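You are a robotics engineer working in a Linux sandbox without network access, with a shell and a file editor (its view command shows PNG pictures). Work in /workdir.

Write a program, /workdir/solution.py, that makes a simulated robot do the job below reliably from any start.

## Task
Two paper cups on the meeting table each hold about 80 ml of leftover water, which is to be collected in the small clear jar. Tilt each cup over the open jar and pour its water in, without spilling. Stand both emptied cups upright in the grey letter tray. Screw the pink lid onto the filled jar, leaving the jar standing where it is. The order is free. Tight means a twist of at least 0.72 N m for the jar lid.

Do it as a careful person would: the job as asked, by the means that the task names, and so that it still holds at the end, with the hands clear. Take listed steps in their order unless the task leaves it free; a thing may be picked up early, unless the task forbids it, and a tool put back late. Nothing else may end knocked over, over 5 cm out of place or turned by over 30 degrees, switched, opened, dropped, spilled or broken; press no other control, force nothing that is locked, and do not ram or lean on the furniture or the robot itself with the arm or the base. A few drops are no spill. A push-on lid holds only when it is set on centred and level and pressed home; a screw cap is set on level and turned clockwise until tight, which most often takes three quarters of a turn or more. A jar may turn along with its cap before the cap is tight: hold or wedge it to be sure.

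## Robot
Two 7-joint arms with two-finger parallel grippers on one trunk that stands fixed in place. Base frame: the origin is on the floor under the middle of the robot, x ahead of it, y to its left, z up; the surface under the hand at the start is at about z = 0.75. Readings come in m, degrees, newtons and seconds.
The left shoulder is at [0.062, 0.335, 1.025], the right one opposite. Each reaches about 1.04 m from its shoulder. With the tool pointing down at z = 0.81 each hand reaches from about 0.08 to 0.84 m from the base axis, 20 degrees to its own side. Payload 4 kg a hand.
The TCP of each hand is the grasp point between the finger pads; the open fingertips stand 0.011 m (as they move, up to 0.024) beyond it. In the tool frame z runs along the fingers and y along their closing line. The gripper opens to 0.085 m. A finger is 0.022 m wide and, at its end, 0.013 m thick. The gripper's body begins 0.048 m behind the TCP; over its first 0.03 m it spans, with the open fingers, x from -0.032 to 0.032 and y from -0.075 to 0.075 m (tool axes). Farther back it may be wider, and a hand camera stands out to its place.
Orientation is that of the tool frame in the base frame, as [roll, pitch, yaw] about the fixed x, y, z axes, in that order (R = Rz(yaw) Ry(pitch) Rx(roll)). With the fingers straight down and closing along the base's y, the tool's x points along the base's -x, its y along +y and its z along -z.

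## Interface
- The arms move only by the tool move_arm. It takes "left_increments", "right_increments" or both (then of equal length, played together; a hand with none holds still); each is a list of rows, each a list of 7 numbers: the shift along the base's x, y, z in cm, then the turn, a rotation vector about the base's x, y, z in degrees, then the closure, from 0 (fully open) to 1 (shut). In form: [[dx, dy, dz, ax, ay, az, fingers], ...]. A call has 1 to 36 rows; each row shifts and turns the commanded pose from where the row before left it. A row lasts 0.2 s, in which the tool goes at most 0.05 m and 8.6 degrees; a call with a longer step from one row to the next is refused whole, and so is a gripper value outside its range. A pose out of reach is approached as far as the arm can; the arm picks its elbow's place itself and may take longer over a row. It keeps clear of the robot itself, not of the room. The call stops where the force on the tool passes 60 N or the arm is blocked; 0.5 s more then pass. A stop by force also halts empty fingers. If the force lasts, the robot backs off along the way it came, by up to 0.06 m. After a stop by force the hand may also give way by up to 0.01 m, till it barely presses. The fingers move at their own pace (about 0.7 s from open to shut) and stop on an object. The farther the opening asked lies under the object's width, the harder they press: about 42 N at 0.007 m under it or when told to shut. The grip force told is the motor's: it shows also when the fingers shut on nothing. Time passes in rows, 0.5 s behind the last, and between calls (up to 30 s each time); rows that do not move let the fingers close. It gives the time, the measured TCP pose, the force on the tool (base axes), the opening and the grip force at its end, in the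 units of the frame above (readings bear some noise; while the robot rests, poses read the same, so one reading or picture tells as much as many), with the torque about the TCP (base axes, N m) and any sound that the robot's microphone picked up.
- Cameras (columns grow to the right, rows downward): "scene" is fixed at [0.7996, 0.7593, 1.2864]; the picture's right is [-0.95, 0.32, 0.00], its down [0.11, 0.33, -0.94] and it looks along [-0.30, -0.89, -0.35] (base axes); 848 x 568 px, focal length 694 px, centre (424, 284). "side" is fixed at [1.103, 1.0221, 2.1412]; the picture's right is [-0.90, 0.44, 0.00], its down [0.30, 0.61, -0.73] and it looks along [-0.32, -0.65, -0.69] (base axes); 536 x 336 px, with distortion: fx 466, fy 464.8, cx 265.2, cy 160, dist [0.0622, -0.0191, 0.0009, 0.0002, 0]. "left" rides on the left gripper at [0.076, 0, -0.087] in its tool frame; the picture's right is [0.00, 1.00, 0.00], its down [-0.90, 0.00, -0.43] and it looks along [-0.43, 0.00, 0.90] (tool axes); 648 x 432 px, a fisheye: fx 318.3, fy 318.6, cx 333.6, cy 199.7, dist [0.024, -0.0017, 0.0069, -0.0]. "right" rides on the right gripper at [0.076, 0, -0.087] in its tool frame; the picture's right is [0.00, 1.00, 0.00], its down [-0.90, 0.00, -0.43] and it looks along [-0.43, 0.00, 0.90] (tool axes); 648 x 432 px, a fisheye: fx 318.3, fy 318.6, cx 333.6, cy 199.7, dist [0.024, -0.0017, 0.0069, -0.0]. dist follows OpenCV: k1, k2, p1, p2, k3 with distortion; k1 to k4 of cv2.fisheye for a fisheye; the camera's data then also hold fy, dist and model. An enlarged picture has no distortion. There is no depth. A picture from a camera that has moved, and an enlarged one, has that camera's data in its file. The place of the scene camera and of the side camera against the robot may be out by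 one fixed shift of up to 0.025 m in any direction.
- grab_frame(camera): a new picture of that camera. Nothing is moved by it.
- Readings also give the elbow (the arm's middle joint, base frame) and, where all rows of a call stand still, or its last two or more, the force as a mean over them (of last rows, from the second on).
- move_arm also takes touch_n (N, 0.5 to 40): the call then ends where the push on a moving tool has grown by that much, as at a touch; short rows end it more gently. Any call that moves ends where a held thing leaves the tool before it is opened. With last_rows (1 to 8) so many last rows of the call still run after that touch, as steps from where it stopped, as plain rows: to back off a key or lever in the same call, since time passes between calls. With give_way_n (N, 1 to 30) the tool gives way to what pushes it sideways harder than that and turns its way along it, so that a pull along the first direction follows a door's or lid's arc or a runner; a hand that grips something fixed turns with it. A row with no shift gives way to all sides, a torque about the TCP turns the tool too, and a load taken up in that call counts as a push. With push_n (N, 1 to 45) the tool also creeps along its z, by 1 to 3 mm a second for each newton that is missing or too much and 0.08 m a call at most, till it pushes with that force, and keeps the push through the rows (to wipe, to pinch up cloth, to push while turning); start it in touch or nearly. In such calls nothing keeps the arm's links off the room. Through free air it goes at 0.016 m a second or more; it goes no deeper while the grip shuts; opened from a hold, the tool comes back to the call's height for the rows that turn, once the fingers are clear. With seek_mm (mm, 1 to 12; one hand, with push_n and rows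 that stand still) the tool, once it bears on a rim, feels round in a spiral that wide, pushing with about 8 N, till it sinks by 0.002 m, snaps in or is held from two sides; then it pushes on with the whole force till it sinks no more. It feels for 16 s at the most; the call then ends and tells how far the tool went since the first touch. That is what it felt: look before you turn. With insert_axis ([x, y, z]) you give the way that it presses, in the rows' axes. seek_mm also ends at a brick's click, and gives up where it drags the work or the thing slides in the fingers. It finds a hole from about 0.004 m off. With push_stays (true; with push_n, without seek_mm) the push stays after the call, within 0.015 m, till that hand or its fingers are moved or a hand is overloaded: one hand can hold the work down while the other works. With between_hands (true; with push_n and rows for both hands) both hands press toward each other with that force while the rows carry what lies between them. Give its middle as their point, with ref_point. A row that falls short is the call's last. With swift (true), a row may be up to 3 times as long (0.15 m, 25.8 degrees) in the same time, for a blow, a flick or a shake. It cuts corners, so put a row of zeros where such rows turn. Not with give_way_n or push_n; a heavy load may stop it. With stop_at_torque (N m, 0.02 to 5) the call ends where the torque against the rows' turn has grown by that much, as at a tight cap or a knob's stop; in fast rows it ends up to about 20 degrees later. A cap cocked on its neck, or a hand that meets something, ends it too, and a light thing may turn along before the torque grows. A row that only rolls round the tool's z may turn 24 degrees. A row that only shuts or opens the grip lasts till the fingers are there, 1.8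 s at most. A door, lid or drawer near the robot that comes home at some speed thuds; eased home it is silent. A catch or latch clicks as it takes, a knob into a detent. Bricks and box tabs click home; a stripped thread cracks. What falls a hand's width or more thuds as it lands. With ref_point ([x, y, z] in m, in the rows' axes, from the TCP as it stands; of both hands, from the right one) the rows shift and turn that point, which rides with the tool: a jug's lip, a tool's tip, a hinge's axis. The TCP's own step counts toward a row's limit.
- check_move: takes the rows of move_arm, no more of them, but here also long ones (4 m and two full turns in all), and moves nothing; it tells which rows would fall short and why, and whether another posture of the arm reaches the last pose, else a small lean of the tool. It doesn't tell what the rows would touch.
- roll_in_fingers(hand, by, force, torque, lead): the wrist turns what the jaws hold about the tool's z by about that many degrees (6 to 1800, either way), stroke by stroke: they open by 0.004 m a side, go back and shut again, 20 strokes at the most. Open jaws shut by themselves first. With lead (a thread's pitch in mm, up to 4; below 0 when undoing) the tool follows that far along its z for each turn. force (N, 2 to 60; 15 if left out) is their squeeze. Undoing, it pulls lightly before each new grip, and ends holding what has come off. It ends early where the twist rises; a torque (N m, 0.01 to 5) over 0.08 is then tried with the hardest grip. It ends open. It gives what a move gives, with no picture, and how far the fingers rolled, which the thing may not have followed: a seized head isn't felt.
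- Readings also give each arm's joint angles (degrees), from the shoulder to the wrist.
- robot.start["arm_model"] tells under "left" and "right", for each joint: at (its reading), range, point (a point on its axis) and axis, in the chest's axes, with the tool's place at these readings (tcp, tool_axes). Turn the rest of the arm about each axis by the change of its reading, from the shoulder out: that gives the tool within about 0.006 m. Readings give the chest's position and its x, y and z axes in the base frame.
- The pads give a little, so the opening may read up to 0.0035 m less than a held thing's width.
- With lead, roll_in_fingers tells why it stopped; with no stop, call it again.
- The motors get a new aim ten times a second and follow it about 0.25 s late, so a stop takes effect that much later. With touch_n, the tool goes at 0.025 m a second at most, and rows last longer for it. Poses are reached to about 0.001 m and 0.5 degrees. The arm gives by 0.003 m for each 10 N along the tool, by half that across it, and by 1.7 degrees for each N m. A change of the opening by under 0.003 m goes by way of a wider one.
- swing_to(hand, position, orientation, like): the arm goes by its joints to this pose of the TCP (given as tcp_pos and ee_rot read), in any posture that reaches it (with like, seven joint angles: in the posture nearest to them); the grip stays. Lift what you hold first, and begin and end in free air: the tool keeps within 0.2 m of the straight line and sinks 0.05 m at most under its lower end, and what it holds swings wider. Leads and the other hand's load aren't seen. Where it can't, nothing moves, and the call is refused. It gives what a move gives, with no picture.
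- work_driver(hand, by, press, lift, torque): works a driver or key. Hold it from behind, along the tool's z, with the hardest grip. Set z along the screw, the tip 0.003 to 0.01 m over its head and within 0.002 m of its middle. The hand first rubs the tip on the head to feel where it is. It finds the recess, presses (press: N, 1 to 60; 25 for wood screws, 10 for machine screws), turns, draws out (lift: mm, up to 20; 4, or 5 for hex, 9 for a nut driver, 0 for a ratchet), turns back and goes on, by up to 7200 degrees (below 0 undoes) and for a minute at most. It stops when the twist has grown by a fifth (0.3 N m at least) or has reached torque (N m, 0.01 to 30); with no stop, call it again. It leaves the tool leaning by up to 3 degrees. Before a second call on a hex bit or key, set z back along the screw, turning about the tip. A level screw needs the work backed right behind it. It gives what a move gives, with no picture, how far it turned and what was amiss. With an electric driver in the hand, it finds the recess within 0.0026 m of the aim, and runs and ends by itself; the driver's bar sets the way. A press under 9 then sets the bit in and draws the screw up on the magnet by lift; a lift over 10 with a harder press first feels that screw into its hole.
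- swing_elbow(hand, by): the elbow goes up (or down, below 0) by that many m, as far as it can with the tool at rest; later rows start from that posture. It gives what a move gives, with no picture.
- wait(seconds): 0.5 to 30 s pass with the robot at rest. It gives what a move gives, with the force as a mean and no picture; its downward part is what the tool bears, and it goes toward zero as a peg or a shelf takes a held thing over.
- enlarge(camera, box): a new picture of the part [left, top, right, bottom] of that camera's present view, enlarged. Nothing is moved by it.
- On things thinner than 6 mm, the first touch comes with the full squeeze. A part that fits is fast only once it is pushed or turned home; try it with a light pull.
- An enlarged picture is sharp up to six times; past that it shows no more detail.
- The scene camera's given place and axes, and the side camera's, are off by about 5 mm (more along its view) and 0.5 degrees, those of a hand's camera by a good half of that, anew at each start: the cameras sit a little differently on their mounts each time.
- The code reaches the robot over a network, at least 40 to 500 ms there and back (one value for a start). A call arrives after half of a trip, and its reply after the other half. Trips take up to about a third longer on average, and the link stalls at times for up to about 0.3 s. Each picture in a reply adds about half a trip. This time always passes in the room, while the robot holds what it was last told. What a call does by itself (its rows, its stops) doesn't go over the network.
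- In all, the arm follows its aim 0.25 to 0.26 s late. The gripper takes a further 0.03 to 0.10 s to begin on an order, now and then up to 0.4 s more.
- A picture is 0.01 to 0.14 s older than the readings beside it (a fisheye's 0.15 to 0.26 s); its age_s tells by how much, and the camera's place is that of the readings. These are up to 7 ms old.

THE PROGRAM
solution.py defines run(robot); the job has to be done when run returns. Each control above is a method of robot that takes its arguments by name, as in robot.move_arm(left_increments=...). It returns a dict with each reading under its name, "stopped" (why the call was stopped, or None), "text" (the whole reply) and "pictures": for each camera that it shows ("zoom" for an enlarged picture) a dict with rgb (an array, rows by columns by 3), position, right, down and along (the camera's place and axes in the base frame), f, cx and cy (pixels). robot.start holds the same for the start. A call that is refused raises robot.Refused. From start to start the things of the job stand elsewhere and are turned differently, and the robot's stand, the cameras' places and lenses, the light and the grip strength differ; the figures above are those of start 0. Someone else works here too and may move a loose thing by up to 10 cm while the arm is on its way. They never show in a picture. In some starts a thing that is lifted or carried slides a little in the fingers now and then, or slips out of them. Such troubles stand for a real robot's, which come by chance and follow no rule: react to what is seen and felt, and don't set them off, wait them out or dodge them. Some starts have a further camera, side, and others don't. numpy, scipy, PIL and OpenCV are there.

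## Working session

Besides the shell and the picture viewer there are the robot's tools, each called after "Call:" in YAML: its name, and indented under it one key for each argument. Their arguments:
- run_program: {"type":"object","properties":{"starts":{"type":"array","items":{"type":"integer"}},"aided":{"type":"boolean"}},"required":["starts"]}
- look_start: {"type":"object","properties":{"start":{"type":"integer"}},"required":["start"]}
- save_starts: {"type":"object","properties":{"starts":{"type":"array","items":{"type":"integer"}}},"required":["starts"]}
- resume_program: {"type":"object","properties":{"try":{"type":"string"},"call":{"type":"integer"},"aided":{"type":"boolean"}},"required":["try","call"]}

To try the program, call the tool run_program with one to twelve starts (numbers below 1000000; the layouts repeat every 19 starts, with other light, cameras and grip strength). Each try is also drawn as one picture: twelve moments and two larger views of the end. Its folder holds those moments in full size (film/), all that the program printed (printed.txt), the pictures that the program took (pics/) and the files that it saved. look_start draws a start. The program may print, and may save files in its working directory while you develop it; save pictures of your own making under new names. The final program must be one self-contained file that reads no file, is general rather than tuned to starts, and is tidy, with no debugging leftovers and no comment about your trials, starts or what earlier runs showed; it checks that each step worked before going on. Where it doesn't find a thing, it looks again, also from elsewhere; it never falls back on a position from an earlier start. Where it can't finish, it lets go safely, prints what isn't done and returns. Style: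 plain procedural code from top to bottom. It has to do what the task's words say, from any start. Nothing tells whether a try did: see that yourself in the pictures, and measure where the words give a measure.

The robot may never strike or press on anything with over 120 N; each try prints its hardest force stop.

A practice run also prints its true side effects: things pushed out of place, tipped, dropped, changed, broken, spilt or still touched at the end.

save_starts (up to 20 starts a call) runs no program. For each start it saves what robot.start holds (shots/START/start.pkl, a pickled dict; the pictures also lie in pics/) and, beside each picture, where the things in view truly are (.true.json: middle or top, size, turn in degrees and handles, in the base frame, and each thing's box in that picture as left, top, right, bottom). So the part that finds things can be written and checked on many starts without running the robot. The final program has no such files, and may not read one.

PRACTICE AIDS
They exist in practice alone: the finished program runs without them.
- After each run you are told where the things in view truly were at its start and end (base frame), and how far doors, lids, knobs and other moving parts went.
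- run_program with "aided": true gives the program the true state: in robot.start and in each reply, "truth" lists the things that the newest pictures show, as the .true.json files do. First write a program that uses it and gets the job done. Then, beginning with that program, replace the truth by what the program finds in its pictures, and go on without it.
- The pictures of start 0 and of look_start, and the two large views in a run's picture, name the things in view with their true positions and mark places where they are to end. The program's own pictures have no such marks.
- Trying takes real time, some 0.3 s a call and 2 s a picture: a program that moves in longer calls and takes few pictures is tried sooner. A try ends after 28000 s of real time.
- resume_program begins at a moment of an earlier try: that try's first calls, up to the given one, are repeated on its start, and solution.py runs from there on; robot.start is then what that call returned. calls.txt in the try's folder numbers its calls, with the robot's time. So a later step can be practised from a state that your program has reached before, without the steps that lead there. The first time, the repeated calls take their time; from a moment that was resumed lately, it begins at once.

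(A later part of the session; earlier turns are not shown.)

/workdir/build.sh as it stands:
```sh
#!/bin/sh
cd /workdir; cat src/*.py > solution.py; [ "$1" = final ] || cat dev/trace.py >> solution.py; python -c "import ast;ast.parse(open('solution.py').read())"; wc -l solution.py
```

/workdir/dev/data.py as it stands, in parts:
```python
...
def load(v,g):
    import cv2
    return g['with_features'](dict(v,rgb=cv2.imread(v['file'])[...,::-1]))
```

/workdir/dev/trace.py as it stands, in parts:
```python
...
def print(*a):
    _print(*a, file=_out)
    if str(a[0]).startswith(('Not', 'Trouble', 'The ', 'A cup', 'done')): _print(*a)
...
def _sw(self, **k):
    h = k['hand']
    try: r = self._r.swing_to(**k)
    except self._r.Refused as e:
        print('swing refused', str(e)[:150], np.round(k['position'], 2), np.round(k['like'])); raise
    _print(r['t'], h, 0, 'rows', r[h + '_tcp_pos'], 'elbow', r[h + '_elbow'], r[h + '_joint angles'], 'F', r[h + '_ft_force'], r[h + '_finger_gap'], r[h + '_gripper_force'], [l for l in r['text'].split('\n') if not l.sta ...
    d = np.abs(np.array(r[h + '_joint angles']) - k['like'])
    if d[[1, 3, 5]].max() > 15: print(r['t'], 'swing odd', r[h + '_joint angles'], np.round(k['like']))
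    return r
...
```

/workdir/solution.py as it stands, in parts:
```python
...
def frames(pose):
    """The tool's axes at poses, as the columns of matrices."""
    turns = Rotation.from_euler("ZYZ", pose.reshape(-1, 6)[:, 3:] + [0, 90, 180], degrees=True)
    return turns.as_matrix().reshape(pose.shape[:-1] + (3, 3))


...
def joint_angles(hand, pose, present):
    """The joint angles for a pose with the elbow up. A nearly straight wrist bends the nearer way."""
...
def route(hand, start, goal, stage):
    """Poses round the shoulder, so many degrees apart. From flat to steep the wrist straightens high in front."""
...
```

View /workdir/runs/043_start239/film.png

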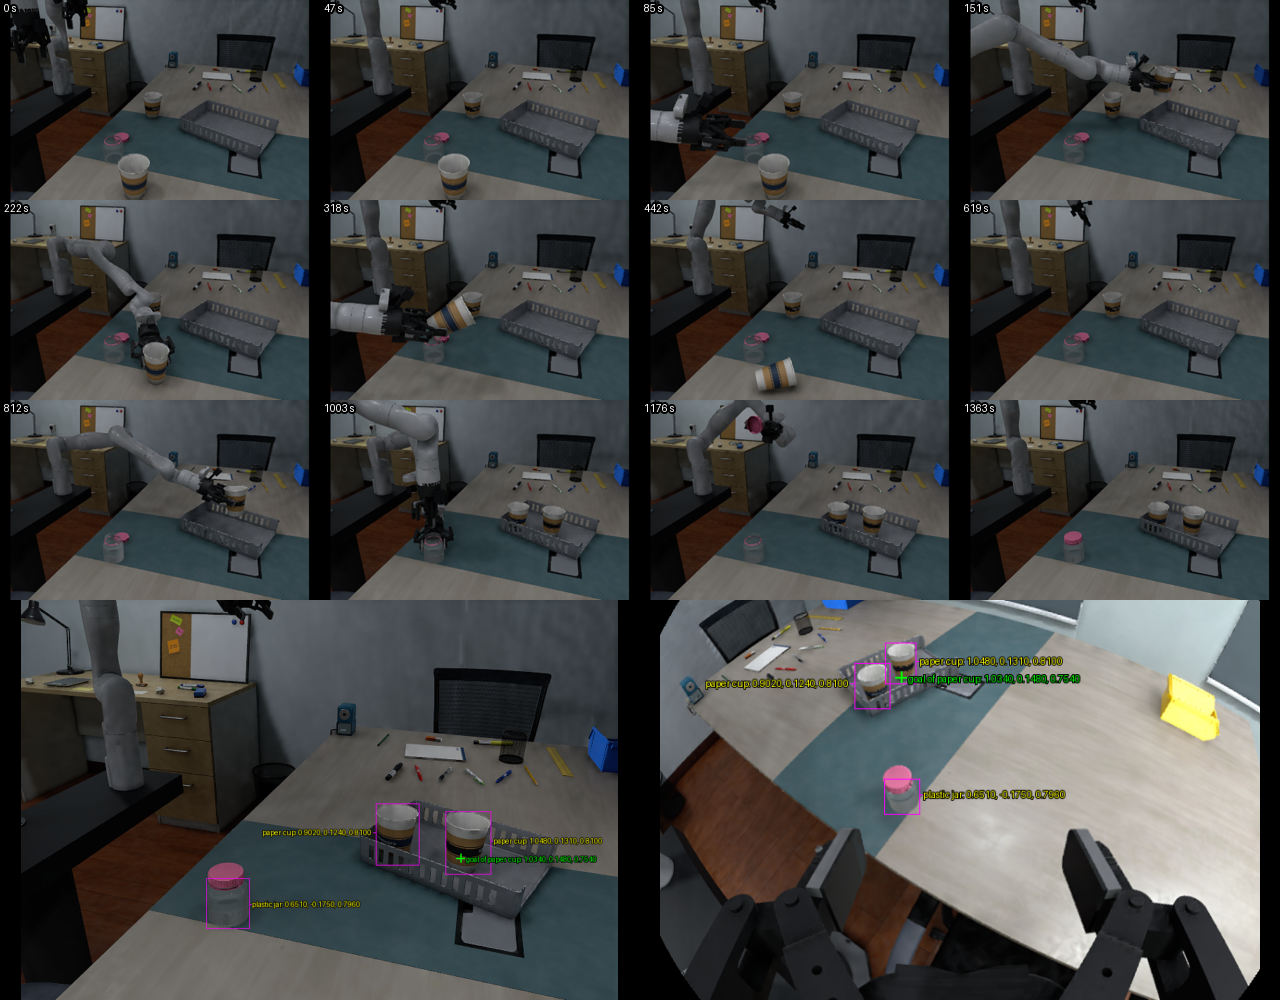

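```bash
cd /workdir; grep -H "swing refused" runs/0[234]*/trace.txt | sed 's/swing refused//; s/it found no way there; nothing moved//; s/runs.//; s/.trace.txt//' | cut -c1-150; ls runs/0[234]*/trace.txt | wc -l; grep -n "^[0-9]* 29[0-9]\." runs/043_start239/calls.txt
```

```text
020_start124:  [ 0.94 -0.3   0.97] [ -8.  58.  -0.  57. 102. -33. -85.]
020_start125:  [0.91 0.13 0.97] [ 30.  69.  -0.  33.   9.  17. -10.]
020_start131:  [ 1.02 -0.16  0.97] [ 13.  70.  -0.  31.  33.  18. -36.]
021_start137:  [ 1.03 -0.21  0.97] [  6.  68.  -0.  42. -79.   6.  81.]
021_start140:  [0.83 0.2  0.97] [ 37.  61.  -0.  53.  95.   7. -98.]
022_start13:  [ 0.6  -0.11  1.2 ] [  -8.   43.   -0.   83.   87. -102.  -55.]
022_start13:  [ 0.6  -0.11  1.2 ] [  -8.   43.   -0.   83.   87. -102.  -55.]
022_start5:  [0.6  0.11 1.2 ] [  -6.   50.    0.   86.   76. -112.  -48.]
022_start5:  [0.6  0.11 1.2 ] [  -6.   50.    0.   86.   76. -112.  -48.]
023_start144:  [0.91 0.13 0.97] [ 29.  68.  -0.  36.  11.  15. -12.]
023_start150:  [ 1.02 -0.16  0.97] [ 13.  70.  -0.  30.  29.  19. -32.]
024_start162:  [ 0.93 -0.32  0.97] [ -6.  54.  -0.  67. -94.  20. 105.]
024_start163:  [0.91 0.13 0.97] [ 30.  66.  -0.  45.  87.   3. -88.]
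031_start13:  [ 0.83 -0.12  0.97] [ 30.  57.   0.  74.   1. -27.  -1.]
031_start13:  [ 0.83 -0.11  0.97] [ 36.  58.   0.  73. -34. -31.  26.]
031_start2:  [ 0.9  -0.31  0.97] [  -1.   49.   -0.   70.  134.  -11. -128.]
031_start2:  [ 0.78 -0.43  0.97] [-20.  39.  -0.  91.  95. -30. -72.]
031_start2:  [ 0.62 -0.48  0.97] [-38.  30.  -0. 108. 100. -48. -53.]
040_start13:  [ 0.6  -0.11  1.2 ] [  -7.   46.   -0.   84.   82. -106.  -51.]
040_start13:  [0.6  0.11 1.2 ] [  -7.   46.    0.   84.   82. -106.  -51.]
040_start15:  [ 0.6  -0.11  1.2 ] [  -7.   46.   -0.   84.   82. -106.  -51.]
040_start15:  [ 0.6  -0.11  1.2 ] [  -7.   46.   -0.   84.   82. -106.  -51.]
040_start5:  [0.6  0.11 1.2 ] [  -7.   46.    0.   84.   82. -106.  -51.]
040_start5:  [0.6  0.11 1.2 ] [  -7.   46.    0.   84.   82. -106.  -51.]
041_start1:  [ 0.74 -0.39  1.1 ] [-20.  27.  -0.  87. 118. -42. -94.]
041_start5:  [ 0.97 -0.1   0.97] [ 22.  64.  -0.  57. -54. -26.  46.]
041_start5:  [ 1.   -0.1   0.97] [  14.   66.   -0.   42.  157.   -5. -156.]
041_start5:  [ 1.   -0.1   0.97] [  6.  70.  -0.  39.  95. -24. -86.]
041_start5:  [ 0.97 -0.12  0.97] [ -1.  74.  -0.  34.  92. -47. -78.]
041_start5:  [ 1.   -0.1   0.97] [ 14.  66.  -0.  44. -46.   3.  47.]
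041_start5:  [ 1.   -0.1   0.97] [  6.  70.  -0.  39. -89.  24.  97.]
041_start5:  [ 0.97 -0.12  0.97] [ -1.  74.  -0.  34.  93. -47. -79.]
041_start7:  [0.89 0.05 0.97] [ 29.  60.  -0.  67. -26. -25.  21.]
042_start5:  [ 0.97 -0.1   0.97] [ 22.  64.  -0.  57. -54. -26.  46.]
043_start239:  [ 0.78 -0.41  0.97] [-16.  38.  -0.  93. -92.  24. 111.]
043_start239:  [ 0.65 -0.42  0.97] [-30.  32.  -0. 105. 100. -47. -56.]
043_start239:  [0.6  0.11 1.2 ] [  -7.   46.    0.   84.   82. -106.  -51.]
106
125:125 290.5 s swing_to
126:126 292.9 s swing_to
127:127 295.3 s move_arm
128:128 298.2 s move_arm
```

```bash
cd /workdir && ls && cat src/60_move.py
```

```text
build.sh
dev
final_v1.py
final_v2.py
final_v3.py
mont.py
pics
runs
shots
solution.py
src
src_dbg
src_v1
src_v2
src_v3
src_v4
src_v5
src_v6
src_v7
src_v8
src_v9
start0
v


# ---------------------------------------------------------------- moving

def need(condition, trouble):
    if not condition:
        raise RuntimeError(trouble)


def attempt(job, step, *arguments):
    """Do a step. Gives whether it worked, and says so if it didn't."""
    try:
        step(job, *arguments)
    except Exception as trouble:
        print("Trouble:", trouble)
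        return False
    return True


def measured(job, hand):
    """The TCP and the tool's axes, as last read."""
    turn = Rotation.from_euler("xyz", job.now[hand + "_ee_rot"], degrees=True)
    return np.array(job.now[hand + "_tcp_pos"]), turn.as_matrix()


def gripping(job, hand):
    return job.now[hand + "_gripper_force"] > 1.0 and job.now[hand + "_finger_gap"] > 0.05


def rows_for(job, hand, path):
    """The increments that lead from what a hand was last told through a path of poses."""
    points, axes = np.vstack([job.aim[hand][0], path[:, :3]]), np.concatenate([[job.aim[hand][1]], frames(path)])
    turns = Rotation.from_matrix(axes[1:] @ np.swapaxes(axes[:-1], 1, 2)).as_rotvec(degrees=True)
    rows = np.c_[100 * np.diff(points, axis=0), turns, np.full(len(path), 1 - job.gap[hand] / FULL_GAP)]
    return {hand + "_increments": rows.tolist()}


def divided(start, plan, speed, spin):
    """A plan cut into steps of at most this many metres and degrees."""
    path = [start]
    for goal in np.reshape(plan, (-1, 6)):
        change = goal - path[-1]
        count = int(np.ceil(max(length(change[:3]) / speed, np.abs(change[3:]).sum() / spin, 1e-3)))
        path.extend(line(path[-1], goal, count + 1)[1:])


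def note_arrival(job, hand, path):
    """Keep track of where a hand is after a path. Gives why it stopped short, or None, and the pose's number."""
    tcp, axes = measured(job, hand)
    turns = Rotation.from_matrix(axes @ np.swapaxes(frames(path), 1, 2)).as_rotvec(degrees=True)
    miss = length(path[:, :3] - tcp) + 0.002 * length(turns)
    trouble = job.now["stopped"] or ("out of reach" if miss[-1] > 0.02 else None)
    if trouble or "out of reach" in job.now["text"]:
        nearest = miss.argmin()
        job.pose[hand], job.aim[hand] = np.r_[tcp, path[nearest, 3:] + [turns[nearest, 2], 0, 0]], (tcp, axes)
    else:
        job.pose[hand], job.aim[hand] = path[-1], (path[-1, :3], frames(path[-1]))
    return trouble, miss.argmin() if trouble else len(path) - 1


def try_move(job, hand, plan, speed=0.035, spin=7.0, **options):
    """Follow a plan and come to rest. Gives why the arm stopped short, or None."""
    path = divided(job.pose[hand], plan, speed, spin)
    path = np.vstack([path, path[-1]])
    while len(path):
        part = np.array_split(path, (len(path) + 35) // 36)[0]
        job.now = job.robot.move_arm(**rows_for(job, hand, part), **options)
        trouble, reached = note_arrival(job, hand, part)
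        if trouble and not ("left the tool" in trouble and gripping(job, hand)):
            return trouble
        path = path[reached + 1:]
    return None


def move(job, hand, plan, **pace):
    trouble = try_move(job, hand, plan, **pace)
    need(not trouble, f"the {hand} arm stopped: {trouble}")


def set_gap(job, hand, gap):
    job.gap[hand] = gap
    job.now = job.robot.move_arm(**{hand + "_increments": [[0.0] * 6 + [1 - gap / FULL_GAP]] * 3})


def swing(job, hand, pose):
    """Go to a pose by the joints, into the posture with the elbow up. Gives whether it could be done."""
    like = joint_angles(hand, pose, job.now[hand + "_joint angles"])
    turn = Rotation.from_matrix(frames(pose)).as_euler("xyz", degrees=True)
    try:
        job.now = job.robot.swing_to(hand=hand, position=pose[:3].tolist(), orientation=turn.tolist(),
                                     like=like.tolist())
    except job.robot.Refused:
        return False
    return not note_arrival(job, hand, pose[None])[0]


def wrist_pose(hand, wrist, inward, pitch):
    """The pose with the wrist so far ahead of, outside and above the shoulder, and the fingers turned inward."""
    pose = poses(SHOULDER[hand] + np.multiply(wrist, [1, SIDE[hand], 1]), -inward * SIDE[hand], pitch)
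    pose[:3] += HAND_LENGTH * frames(pose)[:, 2]
    return pose


def route(hand, start, goal, stage):
    """Poses round the shoulder, so many degrees apart. From flat to steep the wrist straightens high in front."""
    if (start[4] > 60) != (goal[4] > 60):
        first, last = (wrist_pose(hand, [0.4, 0.05, 0.25], 0, 70 if pose[4] > 60 else 5) for pose in (start, goal))
        return [*route(hand, start, first, stage), last, *route(hand, last, goal, stage)]
    ends = np.array([start, goal])
    count = int(np.ceil(np.abs((goal - start) * [140, 140, 140, 1, 1, 1]).max() / stage - 0.01)) + 1
    wrists = (ends[:, :3] - HAND_LENGTH * frames(ends)[..., 2] - SHOULDER[hand])[:, :2]
    way = line(start, goal, count)
    wrist = np.linspace(*length(wrists), count)[:, None] * heading(np.linspace(*bearing(wrists), count))
    way[:, :2] = (SHOULDER[hand] + wrist + HAND_LENGTH * frames(way)[..., 2])[:, :2]
    return way[1:]


def travel(job, hand, goal, height=TRAVEL):
    """Go up, over all things and down to a pose. The way over goes by the joints, which keeps the elbow up."""
    if job.pose[hand][2] < TABLE + height - 0.002:
        top = raised(job.pose[hand], height)
        move(job, hand, [top, unrolled(top)], speed=0.025)
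    for pose in route(hand, job.pose[hand], raised(goal, height), 22 if hand in job.held else 50):
        if not swing(job, hand, pose):
            move(job, hand, pose)
    if goal[2] < TABLE + height - 0.002:
        move(job, hand, goal, speed=0.025)


def park(job, hand, glance=GLANCES[0]):
    """Bring a hand high up at its own side, from where its camera overlooks the table."""
    travel(job, hand, wrist_pose(hand, [0.15, 0.26, 0.36], *glance))


def in_reach(job, hand, plan):
    path = divided(job.pose[hand], plan, 0.02, 5)
    path = path[np.linspace(0, len(path) - 1, min(len(path), 36)).round().astype(int)]
    return "fall short" not in job.robot.check_move(**rows_for(job, hand, path))["text"]


def choose(job, hand, plans, efforts, height=TRAVEL):
    """Go to the beginning of the easiest plan that the arm can follow, and give its number."""
    efforts = efforts.copy()
    for _ in range(8):
        best = efforts.argmin()
        if not np.isfinite(efforts[best]):
            break
        travel(job, hand, plans[best, 0], height)
        if in_reach(job, hand, plans[best]):
            return best
        efforts += 3 * np.exp(-length(plans[:, -1, 3:] - plans[best, -1, 3:]) / 20)
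        efforts[best] = np.inf
    raise RuntimeError(f"the {hand} arm finds no way")
```

```bash
cd /workdir && cat src/00_head.py src/10_geom.py && grep -n "def joint_angles" -A45 src/50_plan.py; sed -n 120,132p runs/043_start239/calls.txt | cut -c1-400
```

```text
"""Pour two paper cups into the jar, stand them in the letter tray, and screw the jar's lid on.

The hand cameras find the things. A pose is a row of x, y, z, azimuth, pitch and roll: the fingers
point along the azimuth, pitched down, and at no roll they close level, with the camera on top.
A plan is a list of poses. Each step makes many plans and takes the easiest that the arm can follow.
"""
from types import SimpleNamespace

import cv2
import numpy as np
from scipy.spatial.transform import Rotation

# The things (m). Heights count from the surface that a thing stands on.
TABLE = 0.75
CUP_HEIGHT, CUP_RIM, CUP_FOOT, CUP_TAPER = 0.112, 0.0448, 0.0295, 0.13
CUP_GIVE, CUP_SQUEEZE = 0.001, 0.006             # how far the rim yields to each N of grip, and at most
CUP_LYING = 82                                   # degrees by which a cup on its side is tilted
SLEEVE, BAND = (0.020, 0.0865), (0.045, 0.061)
JAR_HEIGHT, JAR_RADIUS = 0.093, 0.036
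RING_HEIGHT, RING_RADIUS = 0.076, 0.029
LID_HEIGHT, LID_RADIUS = 0.015, 0.0305
LID_SEATED, THREAD_LEAD = 0.0845, 0.004
TRAY_HALF, TRAY_INSET = np.array([0.1275, 0.1725]), 0.005
TRAY_WALL, TRAY_LIP, TRAY_FLOOR, TRAY_STUB = 0.065, 0.01, 0.004, 0.05

# The robot.
HANDS = ("left", "right")
SIDE = {"left": 1, "right": -1}
OTHER = {"left": "right", "right": "left"}
SHOULDER = {hand: np.array([0.062, 0.335 * SIDE[hand], 1.025]) for hand in HANDS}
UPPER_ARM, FOREARM, HAND_LENGTH = 0.4208, 0.3143, 0.3095
FULL_GAP = 0.085
CAMERA_MOUNT, CAMERA_TILT = np.array([0.076, 0.0, -0.087]), np.radians(25.5)
UP = np.array([0.0, 0.0, 1.0])

# How the things are handled.
TRAVEL = 0.22                                    # height of the TCP at which a held cup clears everything
CUP_PITCH, CUP_GRIP, CUP_AHEAD, CUP_GAP = 14, 0.064, 0.002, 0.0685
CUP_SLACK, CUP_FIRM = 2.3, 3.3                   # N of grip; a much harder one creases the paper
CUP_FREE = 0.068                                 # height of the TCP up to which the open fingers are free of a cup
CUP_LEANS = (0, 8, 15)                           # degrees by which a cup may be set down on the edge of its foot
LEAN_BACK = 0.0007                               # how far a hand keeps off the rim for each degree that it is steeper
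CUP_LOW_GRIP = 0.033                             # height at which a tipped cup is gripped from the side of its foot
JAR_PITCH, JAR_GRIP, JAR_AHEAD = 6, 0.052, 0.008
LID_GRIP, LID_LOOSE, LID_TRAVEL = 0.021, 0.07, 0.18
LID_PITCHES = (90, 80, 72, 65)                   # a leaning hand reaches farther
HANDOVER = np.array([0.6, 0.0, 1.2])             # where the hands meet to turn the lid over
TIGHT, TIGHT_ENOUGH = 1.05, 0.8                  # N m
POUR = np.array([                                # tilt; the lip's distance short of the jar's axis, and over its mouth
    [40, 0.012, 0.125], [40, 0.012, 0.05], [54, 0.008, 0.028], [64, 0.006, 0.017],
    [73, 0.005, 0.013], [90, 0.004, 0.012], [108, 0.002, 0.012]])
GLANCES = ((30, 30), (30, 55), (0, 30), (0, 60), (-35, 35), (45, 20), (-35, 60))    # inward azimuth, pitch


# ---------------------------------------------------------------- geometry

def length(v):
    return np.sqrt(np.einsum("...i,...i", v, v))


def unit(v):
    return v / np.maximum(length(v), 1e-12)[..., None]


def heading(degrees):
    """Level unit vectors that point this many degrees left of the base's x."""
    a = np.radians(degrees)
    return np.stack([np.cos(a), np.sin(a), np.zeros_like(a)], -1)


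def bearing(v):
    return np.degrees(np.arctan2(v[..., 1], v[..., 0]))


def at(xy, height):
    """Points at a height over the table."""
    xy = np.asarray(xy, float)[..., :2]
    return np.concatenate([xy, np.full(xy.shape[:-1] + (1,), TABLE + height)], -1)


def grid(*axes):
    return np.stack(np.meshgrid(*axes, indexing="ij"), -1).reshape(-1, len(axes))


def square(half, step):
    return grid(*[np.arange(-half, half + step / 2, step)] * 2)


def line(a, b, count):
    return a[..., None, :] + np.linspace(0, 1, count)[:, None] * (b - a)[..., None, :]


def arc(centre, radius, azimuth, start, stop, count):
    """Level arcs, with their ends given in degrees from an azimuth."""
    return centre[..., None, :] + radius * heading(np.asarray(azimuth)[..., None] + np.linspace(start, stop, count))


def on_tray(tray, points):
    """Points given along the tray's own x and y, on the table, for rows of x, y, yaw."""
    yaw = tray[..., 2:]
    return at(tray, 0)[..., None, :] + points[:, :1] * heading(yaw) + points[:, 1:] * heading(yaw + 90)


def tray_outline(tray, inset=0.0):
    """The tray's wall on the table, anticlockwise from one end of the gap in its front to the other."""
    x, y = TRAY_HALF - inset
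    return on_tray(tray, np.array([[x - TRAY_STUB, -y], [x, -y], [x, y], [-x, y], [-x, -y], [TRAY_STUB - x, -y]]))


def poses(points, azimuth, pitch, roll=0.0):
    return np.stack(np.broadcast_arrays(*np.moveaxis(points, -1, 0), azimuth, pitch, roll), -1).astype(float)


def frames(pose):
    """The tool's axes at poses, as the columns of matrices."""
    turns = Rotation.from_euler("ZYZ", pose.reshape(-1, 6)[:, 3:] + [0, 90, 180], degrees=True)
    return turns.as_matrix().reshape(pose.shape[:-1] + (3, 3))


def shifted(pose, back=0.0, up=0.0):
    """Poses drawn back against their azimuth and raised."""
    return np.concatenate([pose[..., :3] - back * heading(pose[..., 3]) + up * UP, pose[..., 3:]], -1)


def drawn_back(pose, distance):
    """Poses drawn back along the fingers."""
    return np.concatenate([pose[..., :3] - distance * frames(pose)[..., 2], pose[..., 3:]], -1)


def raised(pose, height=TRAVEL):
    return shifted(pose, up=np.maximum(TABLE + height - pose[..., 2:3], 0))


def at_height(pose, height):
    return shifted(pose, up=TABLE + height - pose[..., 2:3])


def unrolled(pose):
    return pose * [1, 1, 1, 1, 1, 0]
23:def joint_angles(hand, pose, present):
24-    """The joint angles for a pose with the elbow up. A nearly straight wrist bends the nearer way."""
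25-    wrist, upper, fore = arm_links(hand, pose)
26-    angles = np.array([bearing(wrist), np.degrees(np.arctan2(upper @ heading(bearing(wrist)), upper[2])), 0,
27-                       np.degrees(np.arccos(upper @ fore)), *wrist_angles(pose, upper, fore)])
28-    angles *= [-1, 1, 1, 1, 1, 1, 1] if hand == "left" else [1, 1, -1, 1, -1, 1, -1]
29-    flipped = angles * [1, 1, 1, 1, 1, -1, 1] - np.sign(angles) * [0, 0, 0, 0, 180, 0, 180]
30-    return flipped if abs(angles[5]) < 25 and length(flipped - present) < length(angles - present) else angles
31-
32-
33-def hand_balls(pose, gap, load=0.0):
34-    """Middles and radii of balls that fill the fingers, the hand with its fittings, the wrist and a load."""
35-    y = gap / 2
36-    paired = np.array([[0, y + 0.005, 0.002, 0.011], [0, y + 0.008, -0.025, 0.014], [0, y + 0.012, -0.05, 0.02],
37-                       [0, y + 0.012, -0.08, 0.02], [-0.05, 0.015, -0.094, 0.006], [-0.05, 0.015, -0.124, 0.006],
38-                       [0.058, 0.025, -0.16, 0.025], [0, 0.015, -0.064, 0.024]])
39-    single = [[0, 0, -0.078, 0.032], [0, 0, -0.12, 0.04], [0, 0, -0.15, 0.043], [0, 0, -0.18, 0.046],
40-              [0, 0, -0.212, 0.046], [0, 0, -0.245, 0.046], [0, 0, -0.28, 0.058], [0, 0, -0.31, 0.06],
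41-              [-0.04, 0, -0.101, 0.016], [0.086, 0, -0.094, 0.02], [0, 0, 0, load]]
42-    balls = np.concatenate([paired, paired * [1, -1, 1, 1], single])
43-    return pose[..., None, :3] + balls[:, :3] @ np.swapaxes(frames(pose), -1, -2), balls[:, 3]
44-
45-
46-def clear_of(balls, start, stop, radius, height):
47-    """The least distance of balls from a wall along a line on the table; with no length, from a round thing."""
48-    middles, radii = balls
49-    offset, run = middles[..., :2] - start[:2], stop[:2] - start[:2]
50-    share = (offset @ run / (run @ run + 1e-12)).clip(0, 1)
51-    beside = length(offset - share[..., None] * run) - radius
52-    return (np.hypot(beside.clip(0), (middles[..., 2] - TABLE - height).clip(0)) - radii).min(-1)
53-
54-
55-def among(thing, things):
56-    return any(thing is other for other in things)
57-
58-
59-def loose_things(job):
60-    """The things that are neither in a hand nor, like the lid in the end, on another one."""
61-    things = [job.jar, *job.cups, job.tray] + ([] if job.capped else [job.lid])
62-    return [thing for thing in things if not among(thing, job.held.values())]
63-
64-
65-def round_things(job, besides):
66-    return [thing for thing in loose_things(job) if thing.at is not None and not among(thing, (job.tray, *besides))]
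67-
68-
120 278.7 s move_arm
121 280.8 s move_arm
122 282.4 s move_arm
123 283.5 s move_arm
124 287.7 s move_arm
125 290.5 s swing_to
126 292.9 s swing_to
127 295.3 s move_arm
128 298.2 s move_arm
129 300.3 s move_arm
130 301.7 s move_arm
131 301.9 s grab_frame
132 302.8 s grab_frame
```

```bash
cd /workdir && cat dev/trace.py; ls runs/043_start239; grep -n -i "refus" runs/04*/trace.txt runs/04*/moves.txt runs/04*/calls.txt | cut -c1-420 | head -20
```

```text
# ---- development tracing (not part of the final program)
import pickle as _pk, time as _tm
_log = []
_out = open('trace.txt', 'w', buffering=1)
_print = print
def print(*a):
    _print(*a, file=_out)
    if str(a[0]).startswith(('Not', 'Trouble', 'The ', 'A cup', 'done')): _print(*a)
def _wrap(name, show):
    f = globals()[name]
    def g(job, *a, **k):
        r = f(job, *a, **k)
        try: show(job, a, r)
        except Exception as e: print('trace', name, e)
        return r
    globals()[name] = g
def _keep(job, a, v):
    _log.append(dict(truth=_truth[0], force=job.now[a[0] + '_gripper_force'], read_gap=job.now[a[0] + '_finger_gap'], t=job.now['t'], hand=a[0], gap=job.gap[a[0]], **{k: x for k, x in v.items() if k not in ('rgb', 'light', 'pink', 'tan', 'grey', 'colour', 'rough')}))
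    _pk.dump(_log, open('views.pkl', 'wb'))
_wrap('look', _keep)
def _h(job, a, r):
    F = frames(poses(np.zeros(3), 0, CUP_PITCH))
    print(job.now['t'], 'hold', a[0], ((r[0] - upright_hold()[0]) @ F.T * 1e3).round(1), 'lean', round(np.degrees(np.arctan2(-r[1, 2], r[1, 0])), 1), 'fit', _last[0], 'grip', job.now[a[0] + '_finger_gap'], job.now[a[0] + '_gripper_force'])
_last = [0]
_fr = find_held_cup
def find_held_cup(*a):
    r = _fr(*a); _last[0] = round(r[1], 2); return r
_wrap('cup_hold', _h)
_wrap('choose', lambda job, a, r: print(job.now['t'], 'plan', a[0], a[1][r, -1].round(2), 'effort', a[2][r].round(1), 'best', a[2].min().round(1)))
_wrap('try_move', lambda job, a, r: r and print(job.now['t'], 'STOP', a[0], r[:90], job.pose[a[0]].round(3), job.now[a[0] + '_ft_force']))
_wrap('as_planned', lambda job, a, r: print(job.now['t'], 'as_planned', r, [(x.name, x.at.round(4)) for x in a[1:]]))
_wrap('in_reach', lambda job, a, r: r or print('   not in reach', a[1][-1].round(2), job.now[a[0] + '_joint angles']))
_wrap('survey', lambda job, a, r: print(job.now['t'], 'survey done'))
_st = search_table
def search_table(job, thing, views, b=()):
    t0 = _tm.process_time(); r = _st(job, thing, views, b); print('search', thing.name, len(views), len(b), r[0].round(3), round(r[1], 2), 'cpu %.1f' % (_tm.process_time() - t0)); return r
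_tr = track
_fo = find_round
def find_round(*a):
    r = _fo(*a); _fit[0] = round(r[1], 2); return r
_fit = [0]
def track(job, thing, view):
    old = thing.at; r = _tr(job, thing, view)
    if length((thing.at - old)[:2]) > .015: print('   MOVED', thing.name, old.round(3), thing.at.round(3))
    return r
np.set_printoptions(suppress=True, linewidth=200)
_truth = [None]
_nj = new_job
class _Proxy:
    def __init__(self, r): self._r = r
    def __getattr__(self, k): return getattr(self._r, k)
    def grab_frame(self, **k):
        r = self._r.grab_frame(**k); _truth[0] = r.get('truth'); return r
    def move_arm(self, **k):
        t = self.t; r = self._r.move_arm(**k); self.t = r['t']
        h = 'left' if 'left_increments' in k else 'right'
        n = len(k[h + '_increments'])
        _print(r['t'], h, n, 'rows', r[h + '_tcp_pos'], 'elbow', r[h + '_elbow'], r[h + '_joint angles'], 'F', r[h + '_ft_force'], r[h + '_finger_gap'], r[h + '_gripper_force'], [l for l in r['text'].split('\n') if not l.startswith(('t:', 'left_', 'right_', 'chest', 'left joints', 'right joints'))], file=_moves)
        return r
    t = 0
_moves = open('moves.txt', 'w', buffering=1)
def new_job(robot): return _nj(_Proxy(robot))
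def _true(job, hand, name):
    tcp, axes = measured(job, hand)
    o = [o for o in _truth[0] or [] if name in o['name'] and length(np.array(o['centre']) - tcp) < .05]
    return (o[0], ((np.array(o[0]['centre']) - tcp) @ axes @ frames(poses(np.zeros(3), 0, job.pose[hand][4] if name == 'lid' else CUP_PITCH)).T * 1e3).round(1), o[0]['tilt']) if o else None
_wrap('cup_hold', lambda job, a, r: _truth[0] and print('      true', _true(job, a[0], 'cup')[1:], 'pitch/roll', job.pose[a[0]][4:].round()))
_wrap('lid_hold', lambda job, a, r: print(job.now['t'], 'lid hold', (frames(poses(np.zeros(3), 0, job.pose[a[0]][4])) @ r * 1e3).round(1), _truth[0] and _true(job, a[0], 'lid')[1:]))
_wrap('inspect_tray', lambda job, a, r: print('tray', job.inspected, job.tray.at.round(4)))
def _sw(self, **k):
    h = k['hand']
    try: r = self._r.swing_to(**k)
    except self._r.Refused as e:
        print('swing refused', str(e)[:150], np.round(k['position'], 2), np.round(k['like'])); raise
    _print(r['t'], h, 0, 'rows', r[h + '_tcp_pos'], 'elbow', r[h + '_elbow'], r[h + '_joint angles'], 'F', r[h + '_ft_force'], r[h + '_finger_gap'], r[h + '_gripper_force'], [l for l in r['text'].split('\n') if not l.startswith(('t:', 'left_', 'right_', 'chest', 'left joints', 'right joints'))], file=_moves)
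    d = np.abs(np.array(r[h + '_joint angles']) - k['like'])
    if d[[1, 3, 5]].max() > 15: print(r['t'], 'swing odd', r[h + '_joint angles'], np.round(k['like']))
    return r
_Proxy.swing_to = _sw
_wrap('begin', lambda job, a, r: print('found', [(t.name, t.at is not None and t.at.round(3)) for t in loose_things(job)], job.edge))
_wrap('tilt_cup', lambda job, a, r: print('weight', r and round(r, 2)))
_wrap('grip_on_jar', lambda job, a, r: print('settled', r.round(4), job.capped))
_wrap('seat_lid', lambda job, a, r: print(job.now['t'], 'seated', job.pose[a[0]].round(4)))
_wrap('turn_lid_over', lambda job, a, r: print('The lid was turned over'))
calls.txt
film
film.png
moves.txt
pics
printed.txt
solution.py
trace.txt
views.pkl
runs/040_start13/trace.txt:12:swing refused it found no way there; nothing moved [ 0.6  -0.11  1.2 ] [  -7.   46.   -0.   84.   82. -106.  -51.]
runs/040_start13/trace.txt:21:swing refused it found no way there; nothing moved [0.6  0.11 1.2 ] [  -7.   46.    0.   84.   82. -106.  -51.]
runs/040_start15/trace.txt:16:swing refused it found no way there; nothing moved [ 0.6  -0.11  1.2 ] [  -7.   46.   -0.   84.   82. -106.  -51.]
runs/040_start15/trace.txt:24:swing refused it found no way there; nothing moved [ 0.6  -0.11  1.2 ] [  -7.   46.   -0.   84.   82. -106.  -51.]
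runs/040_start5/trace.txt:12:swing refused it found no way there; nothing moved [0.6  0.11 1.2 ] [  -7.   46.    0.   84.   82. -106.  -51.]
runs/040_start5/trace.txt:20:swing refused it found no way there; nothing moved [0.6  0.11 1.2 ] [  -7.   46.    0.   84.   82. -106.  -51.]
runs/041_start1/trace.txt:141:swing refused it found no way there; nothing moved [ 0.74 -0.39  1.1 ] [-20.  27.  -0.  87. 118. -42. -94.]
runs/041_start5/trace.txt:67:swing refused it found no way there; nothing moved [ 0.97 -0.1   0.97] [ 22.  64.  -0.  57. -54. -26.  46.]
runs/041_start5/trace.txt:73:swing refused it found no way there; nothing moved [ 1.   -0.1   0.97] [  14.   66.   -0.   42.  157.   -5. -156.]
runs/041_start5/trace.txt:74:swing refused it found no way there; nothing moved [ 1.   -0.1   0.97] [  6.  70.  -0.  39.  95. -24. -86.]
runs/041_start5/trace.txt:75:swing refused it found no way there; nothing moved [ 0.97 -0.12  0.97] [ -1.  74.  -0.  34.  92. -47. -78.]
runs/041_start5/trace.txt:93:swing refused it found no way there; nothing moved [ 1.   -0.1   0.97] [ 14.  66.  -0.  44. -46.   3.  47.]
runs/041_start5/trace.txt:94:swing refused it found no way there; nothing moved [ 1.   -0.1   0.97] [  6.  70.  -0.  39. -89.  24.  97.]
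runs/041_start5/trace.txt:95:swing refused it found no way there; nothing moved [ 0.97 -0.12  0.97] [ -1.  74.  -0.  34.  93. -47. -79.]
runs/041_start7/trace.txt:33:swing refused it found no way there; nothing moved [0.89 0.05 0.97] [ 29.  60.  -0.  67. -26. -25.  21.]
runs/042_start5/trace.txt:63:swing refused it found no way there; nothing moved [ 0.97 -0.1   0.97] [ 22.  64.  -0.  57. -54. -26.  46.]
runs/043_start239/trace.txt:61:swing refused it found no way there; nothing moved [ 0.78 -0.41  0.97] [-16.  38.  -0.  93. -92.  24. 111.]
runs/043_start239/trace.txt:62:swing refused it found no way there; nothing moved [ 0.65 -0.42  0.97] [-30.  32.  -0. 105. 100. -47. -56.]
runs/043_start239/trace.txt:191:swing refused it found no way there; nothing moved [0.6  0.11 1.2 ] [  -7.   46.    0.   84.   82. -106.  -51.]
```

```bash
cd /workdir && sed -n 52,72p runs/043_start239/trace.txt | cut -c1-260; echo; awk '$1>280 && $1<304' runs/043_start239/moves.txt | cut -c1-520; sed -n 1,32p src/50_plan.py
```

```text
223.4 hold left [ 3.2  0.  -3.1] lean 13.1 fit 0.72 grip 0.0701 4.4
      true (array([ 3.7,  0.2, -9.6]), 0) pitch/roll [14.  0.]
231.4 STOP left stopped in row 9 (left hand): the held thing left the tool; the commanded pose is now the  [  0.827  -0.23    0.971 -60.306  14.      0.   ] [-0.2, -0.6, 0.0]
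Trouble: the left arm stopped: stopped in row 9 (left hand): the held thing left the tool; the commanded pose is now the measured one
Trouble: the cup has slipped from the fingers
search cup 2 0 [ 0.879 -0.312] 0.25 cpu 0.2
search tipped cup 2 0 [  0.862  -0.263 -54.623  82.   ] 0.74 cpu 2.1
244.4 survey done
266.2 plan right [  0.84  -0.24   0.78 -44.62  36.     0.  ] effort 10.3 best 10.3
swing refused it found no way there; nothing moved [ 0.78 -0.41  0.97] [-16.  38.  -0.  93. -92.  24. 111.]
swing refused it found no way there; nothing moved [ 0.65 -0.42  0.97] [-30.  32.  -0. 105. 100. -47. -56.]
298.2 STOP right stopped in row 6 (right hand): the arm was blocked (upper arm on something outside); the c [ 0.656 -0.415  0.973 32.487 36.     0.   ] [-1.3, 0.0, -0.5]
Trouble: the right arm stopped: stopped in row 6 (right hand): the arm was blocked (upper arm on something outside); the commanded pose is now the measured one
301.7 hold right [0. 0. 0.] lean 14.0 fit 0.16 grip 0.0665 1.7
      true (array([29.6, -0.6, 16.1]), 87) pitch/roll [36.  0.]
301.7 hold right [0. 0. 0.] lean 14.0 fit 0.16 grip 0.0665 1.7
      true (array([29.6, -0.6, 16.1]), 87) pitch/roll [36.  0.]
317.5 plan right [ 0.68 -0.34  0.97 33.38 14.    0.  ] effort 2.4 best 2.4
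317.5 as_planned True []
321.3 hold right [0. 0. 0.] lean 14.0 fit 0.13 grip 0.0665 2.1
      true (array([30.1, -0.1, 15.9]), 65) pitch/roll [14.  0.]

280.8 right 3 rows [0.8486, -0.2383, 0.7827] elbow [0.4313, -0.171, 1.142] [23.8, 74.0, 0.7, 50.4, -113.1, -53.9, 70.4] F [0.3, -0.1, 1.6] 0.0687 3.3 ['stopped in row 3 (right hand): the held thing left the tool; the commanded pose is now the measured one']
282.4 right 3 rows [0.8483, -0.2384, 0.7822] elbow [0.4343, -0.1688, 1.1436] [23.9, 73.9, 0.8, 50.8, -112.8, -53.6, 70.0] F [0.7, 0.1, 0.5] 0.0676 4.0 ['stopped in row 3 (right hand): the held thing left the tool; the commanded pose is now the measured one']
283.5 right 18 rows [0.8483, -0.2383, 0.7822] elbow [0.4315, -0.1735, 1.1404] [23.8, 74.0, 0.6, 50.5, -112.9, -53.8, 70.3] F [0.6, 1.1, -0.2] 0.0693 9.8 ['stopped in row 2 (right hand): the held thing left the tool; the commanded pose is now the measured one']
287.7 right 17 rows [0.8497, -0.2408, 0.9693] elbow [0.3984, -0.1991, 1.2399] [21.7, 59.7, -4.7, 46.4, -118.7, -64.2, 88.2] F [0.3, 0.7, -1.2] 0.0668 2.4 []
290.5 right 0 rows [0.8871, -0.3296, 0.9704] elbow [0.3831, -0.2803, 1.2897] [9.9, 51.0, -0.2, 65.2, -116.3, -31.4, 98.0] F [0.1, 1.2, -0.6] 0.0668 2.0 []
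292.9 right 0 rows [0.8611, -0.3876, 0.97] elbow [0.3505, -0.3591, 1.3268] [-4.7, 44.1, -2.2, 80.1, -120.5, -3.5, 120.4] F [-0.6, -0.8, 0.0] 0.0668 2.5 []
295.3 right 5 rows [0.7791, -0.4162, 0.9711] elbow [0.2714, -0.5759, 1.2911] [-48.0, 51.6, -56.2, 91.1, -104.6, -11.1, 147.9] F [0.8, 0.5, -0.3] 0.0665 2.5 []
298.2 right 6 rows [0.6556, -0.4147, 0.9729] elbow [0.2078, -0.7245, 1.0385] [-67.2, 88.8, -111.3, 102.9, -91.1, -56.8, 175.1] F [-1.3, 0.0, -0.5] 0.0665 2.0 ['right hand out of reach, approached as far as the arm can: row 5 (row 5: joint 7 at its end (1 is at the shoulder); short by 0.004 m and 1.0 degrees)', 'the right upper arm leant on something, up to 27 N', 'stops so far: 1', 'stopped in row 6 (right hand): the arm was blocked (upper arm on something outside); the commanded pose is now the measured one']
300.3 left 3 rows [0.4439, 0.4609, 1.2302] elbow [0.0536, 0.3314, 1.4447] [-54.9, -0.5, 5.4, 101.6, 119.6, -84.8, -80.3] F [-0.2, 0.2, 0.3] 0.0853 0.1 ['stops so far: 1']
301.7 left 3 rows [0.4439, 0.4609, 1.2302] elbow [0.0536, 0.3314, 1.4447] [-54.9, -0.5, 5.4, 101.6, 119.6, -84.8, -80.3] F [-0.7, 0.5, 0.6] 0.0853 0.0 ['stops so far: 1']


# ---------------------------------------------------------------- planning

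def arm_links(hand, pose):
    """The wrist from the shoulder, and the directions of the upper arm and the forearm with the elbow up."""
    wrist = pose[..., :3] - HAND_LENGTH * frames(pose)[..., 2] - SHOULDER[hand]
    out, span = unit(wrist), length(wrist)[..., None]
    along = (UPPER_ARM ** 2 - FOREARM ** 2 + span ** 2) / (2 * span)
    elbow = along * out + np.sqrt((UPPER_ARM ** 2 - along ** 2).clip(1e-6)) * unit(UP - out * out[..., 2:])
    return wrist, unit(elbow), unit(wrist - elbow)


def wrist_angles(pose, upper, fore):
    """The wrist's joint angles. It is bent down for steep poses and up for flat ones, which keeps it off its limits."""
    hinge = unit(np.cross(upper, fore))
    m = np.stack([np.cross(hinge, fore), hinge, fore], -2) @ frames(pose) * [-1, -1, 1]
    side = np.where(pose[..., 4] > 60, 1, -1)
    return np.degrees([np.arctan2(side * m[..., 1, 2], side * m[..., 0, 2]), side * np.arccos(m[..., 2, 2].clip(-1, 1)),
                       np.arctan2(side * m[..., 2, 1], -side * m[..., 2, 0])])


def joint_angles(hand, pose, present):
    """The joint angles for a pose with the elbow up. A nearly straight wrist bends the nearer way."""
    wrist, upper, fore = arm_links(hand, pose)
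    angles = np.array([bearing(wrist), np.degrees(np.arctan2(upper @ heading(bearing(wrist)), upper[2])), 0,
                       np.degrees(np.arccos(upper @ fore)), *wrist_angles(pose, upper, fore)])
    angles *= [-1, 1, 1, 1, 1, 1, 1] if hand == "left" else [1, 1, -1, 1, -1, 1, -1]
    flipped = angles * [1, 1, 1, 1, 1, -1, 1] - np.sign(angles) * [0, 0, 0, 0, 180, 0, 180]
    return flipped if abs(angles[5]) < 25 and length(flipped - present) < length(angles - present) else angles
```

```bash
cd /workdir && python3 - <<'E'
import pickle,glob
f=sorted(glob.glob('shots/*/start.pkl'))[0]
s=pickle.load(open(f,'rb'))
for h in ('left','right'):
    m=s['arm_model'][h]
    print(h, type(m), m.keys() if hasattr(m,'keys') else '')
    for k,v in m.items(): print('  ',k,v)
E
grep -n "swing odd" runs/04*/trace.txt runs/03[5-9]*/trace.txt | cut -c1-200 | head -20
```

```text
left <class 'dict'> dict_keys(['at', 'range', 'point', 'axis', 'slides', 'tcp', 'tool_axes'])
   at [17.01, 21.51, -22.45, 70.16, 8.05, 89.82, 141.95]
   range [[-175.0, 175.0], [-126.0, 126.0], [-175.0, 175.0], [2.0, 145.0], [-175.0, 175.0], [-117.0, 117.0], [-175.0, 175.0]]
   point [[0.06, 0.33, -0.1284], [0.0616, 0.3351, 0.0], [0.1372, 0.3187, 0.1957], [0.2071, 0.2911, 0.3923], [0.3673, 0.1576, 0.3926], [0.4506, 0.0922, 0.3923], [0.4505, 0.092, 0.2248]]
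   axis [[0.0, 0.0, -1.0], [0.2926, 0.9562, 0.0], [0.3507, -0.1073, 0.9303], [0.6101, 0.7798, -0.1401], [0.7873, -0.6166, -0.0031], [0.6166, 0.7873, 0.0], [0.0, 0.0, -1.0]]
   slides [False, False, False, False, False, False, False]
   tcp [0.4505, 0.092, 0.0828]
   tool_axes [[-1.0, 0.0002, 0.0], [0.0002, 1.0, 0.0], [0.0, 0.0, -1.0]]
right <class 'dict'> dict_keys(['at', 'range', 'point', 'axis', 'slides', 'tcp', 'tool_axes'])
   at [-49.11, 32.58, -87.21, 86.56, 32.54, 91.36, 143.28]
   range [[-175.0, 175.0], [-126.0, 126.0], [-175.0, 175.0], [2.0, 145.0], [-175.0, 175.0], [-117.0, 117.0], [-175.0, 175.0]]
   point [[0.06, -0.33, -0.1284], [0.0559, -0.3335, 0.0], [0.1253, -0.4233, 0.1773], [0.1962, -0.5047, 0.358], [0.36, -0.376, 0.3665], [0.4448, -0.3125, 0.3691], [0.4447, -0.3123, 0.2016]]
   axis [[0.0, 0.0, 1.0], [0.756, 0.6546, 0.0], [-0.3525, 0.4071, -0.8427], [-0.5141, 0.6681, 0.5378], [-0.8017, -0.5973, -0.0243], [-0.5975, 0.8019, 0.0], [-0.0004, -0.0003, 1.0]]
   slides [False, False, False, False, False, False, False]
   tcp [0.4448, -0.3123, 0.0596]
   tool_axes [[-1.0, 0.0006, -0.0004], [0.0006, 1.0, 0.0003], [0.0004, 0.0003, -1.0]]
runs/043_start239/trace.txt:96:528.3 swing odd [-17.2, 18.6, -9.5, 99.0, 0.8, 12.4, 2.7] [ -7.  18.  -0. 101.  17. -25. -15.]
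runs/043_start239/trace.txt:184:1078.3 swing odd [-11.3, 30.6, 0.0, 78.4, -2.3, 55.3, 6.3] [ -7.  18.  -0. 101.  -4.  41.   9.]
```

```bash
cd /workdir && ./build.sh final && cat >> solution.py <<'E'


def run(robot):
    s = robot.start
    h = 'right'
    q0 = list(s[h + '_joint angles']); p0 = list(s[h + '_tcp_pos']); r0 = list(s[h + '_ee_rot'])
    print('start', q0, p0, r0)
    start = np.array([0.8497, -0.2408, 0.97, -44.62, 36, 0])
    goal = np.array([0.656, -0.415, 0.97, 33.38, 36, 0])
    way = route(h, start, goal, 22)
    print(way.round(3))
    def tryit(pose, like, tag):
        turn = Rotation.from_matrix(frames(pose)).as_euler("xyz", degrees=True)
        k = {} if like is None else dict(like=list(map(float, like)))
        try:
            r = robot.swing_to(hand=h, position=pose[:3].tolist(), orientation=turn.tolist(), **k)
        except robot.Refused as e:
            print(tag, 'REFUSED', None if like is None else np.round(like), str(e)[:100]); return False
        print(tag, 'ok', None if like is None else np.round(like), '->', r[h + '_joint angles'], r[h + '_elbow'], r['t'], r['stopped'], r[h + '_finger_gap'], r[h + '_gripper_force'])
        try:
            r = robot.swing_to(hand=h, position=p0, orientation=r0, like=q0)
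            print('    back', r[h + '_joint angles'])
        except robot.Refused as e:
            print('    back refused')
        return True
    for n, pose in enumerate(way[2:]):
        a = joint_angles(h, pose, q0)
        fl = a * [1, 1, 1, 1, 1, -1, 1] - np.sign(a) * [0, 0, 0, 0, 180, 0, 180]
        tryit(pose, a, f'{n} near')
        tryit(pose, fl, f'{n} flip')
        tryit(pose, q0, f'{n} present')
        tryit(pose, None, f'{n} none')
E
```

```text
1539 solution.py
```

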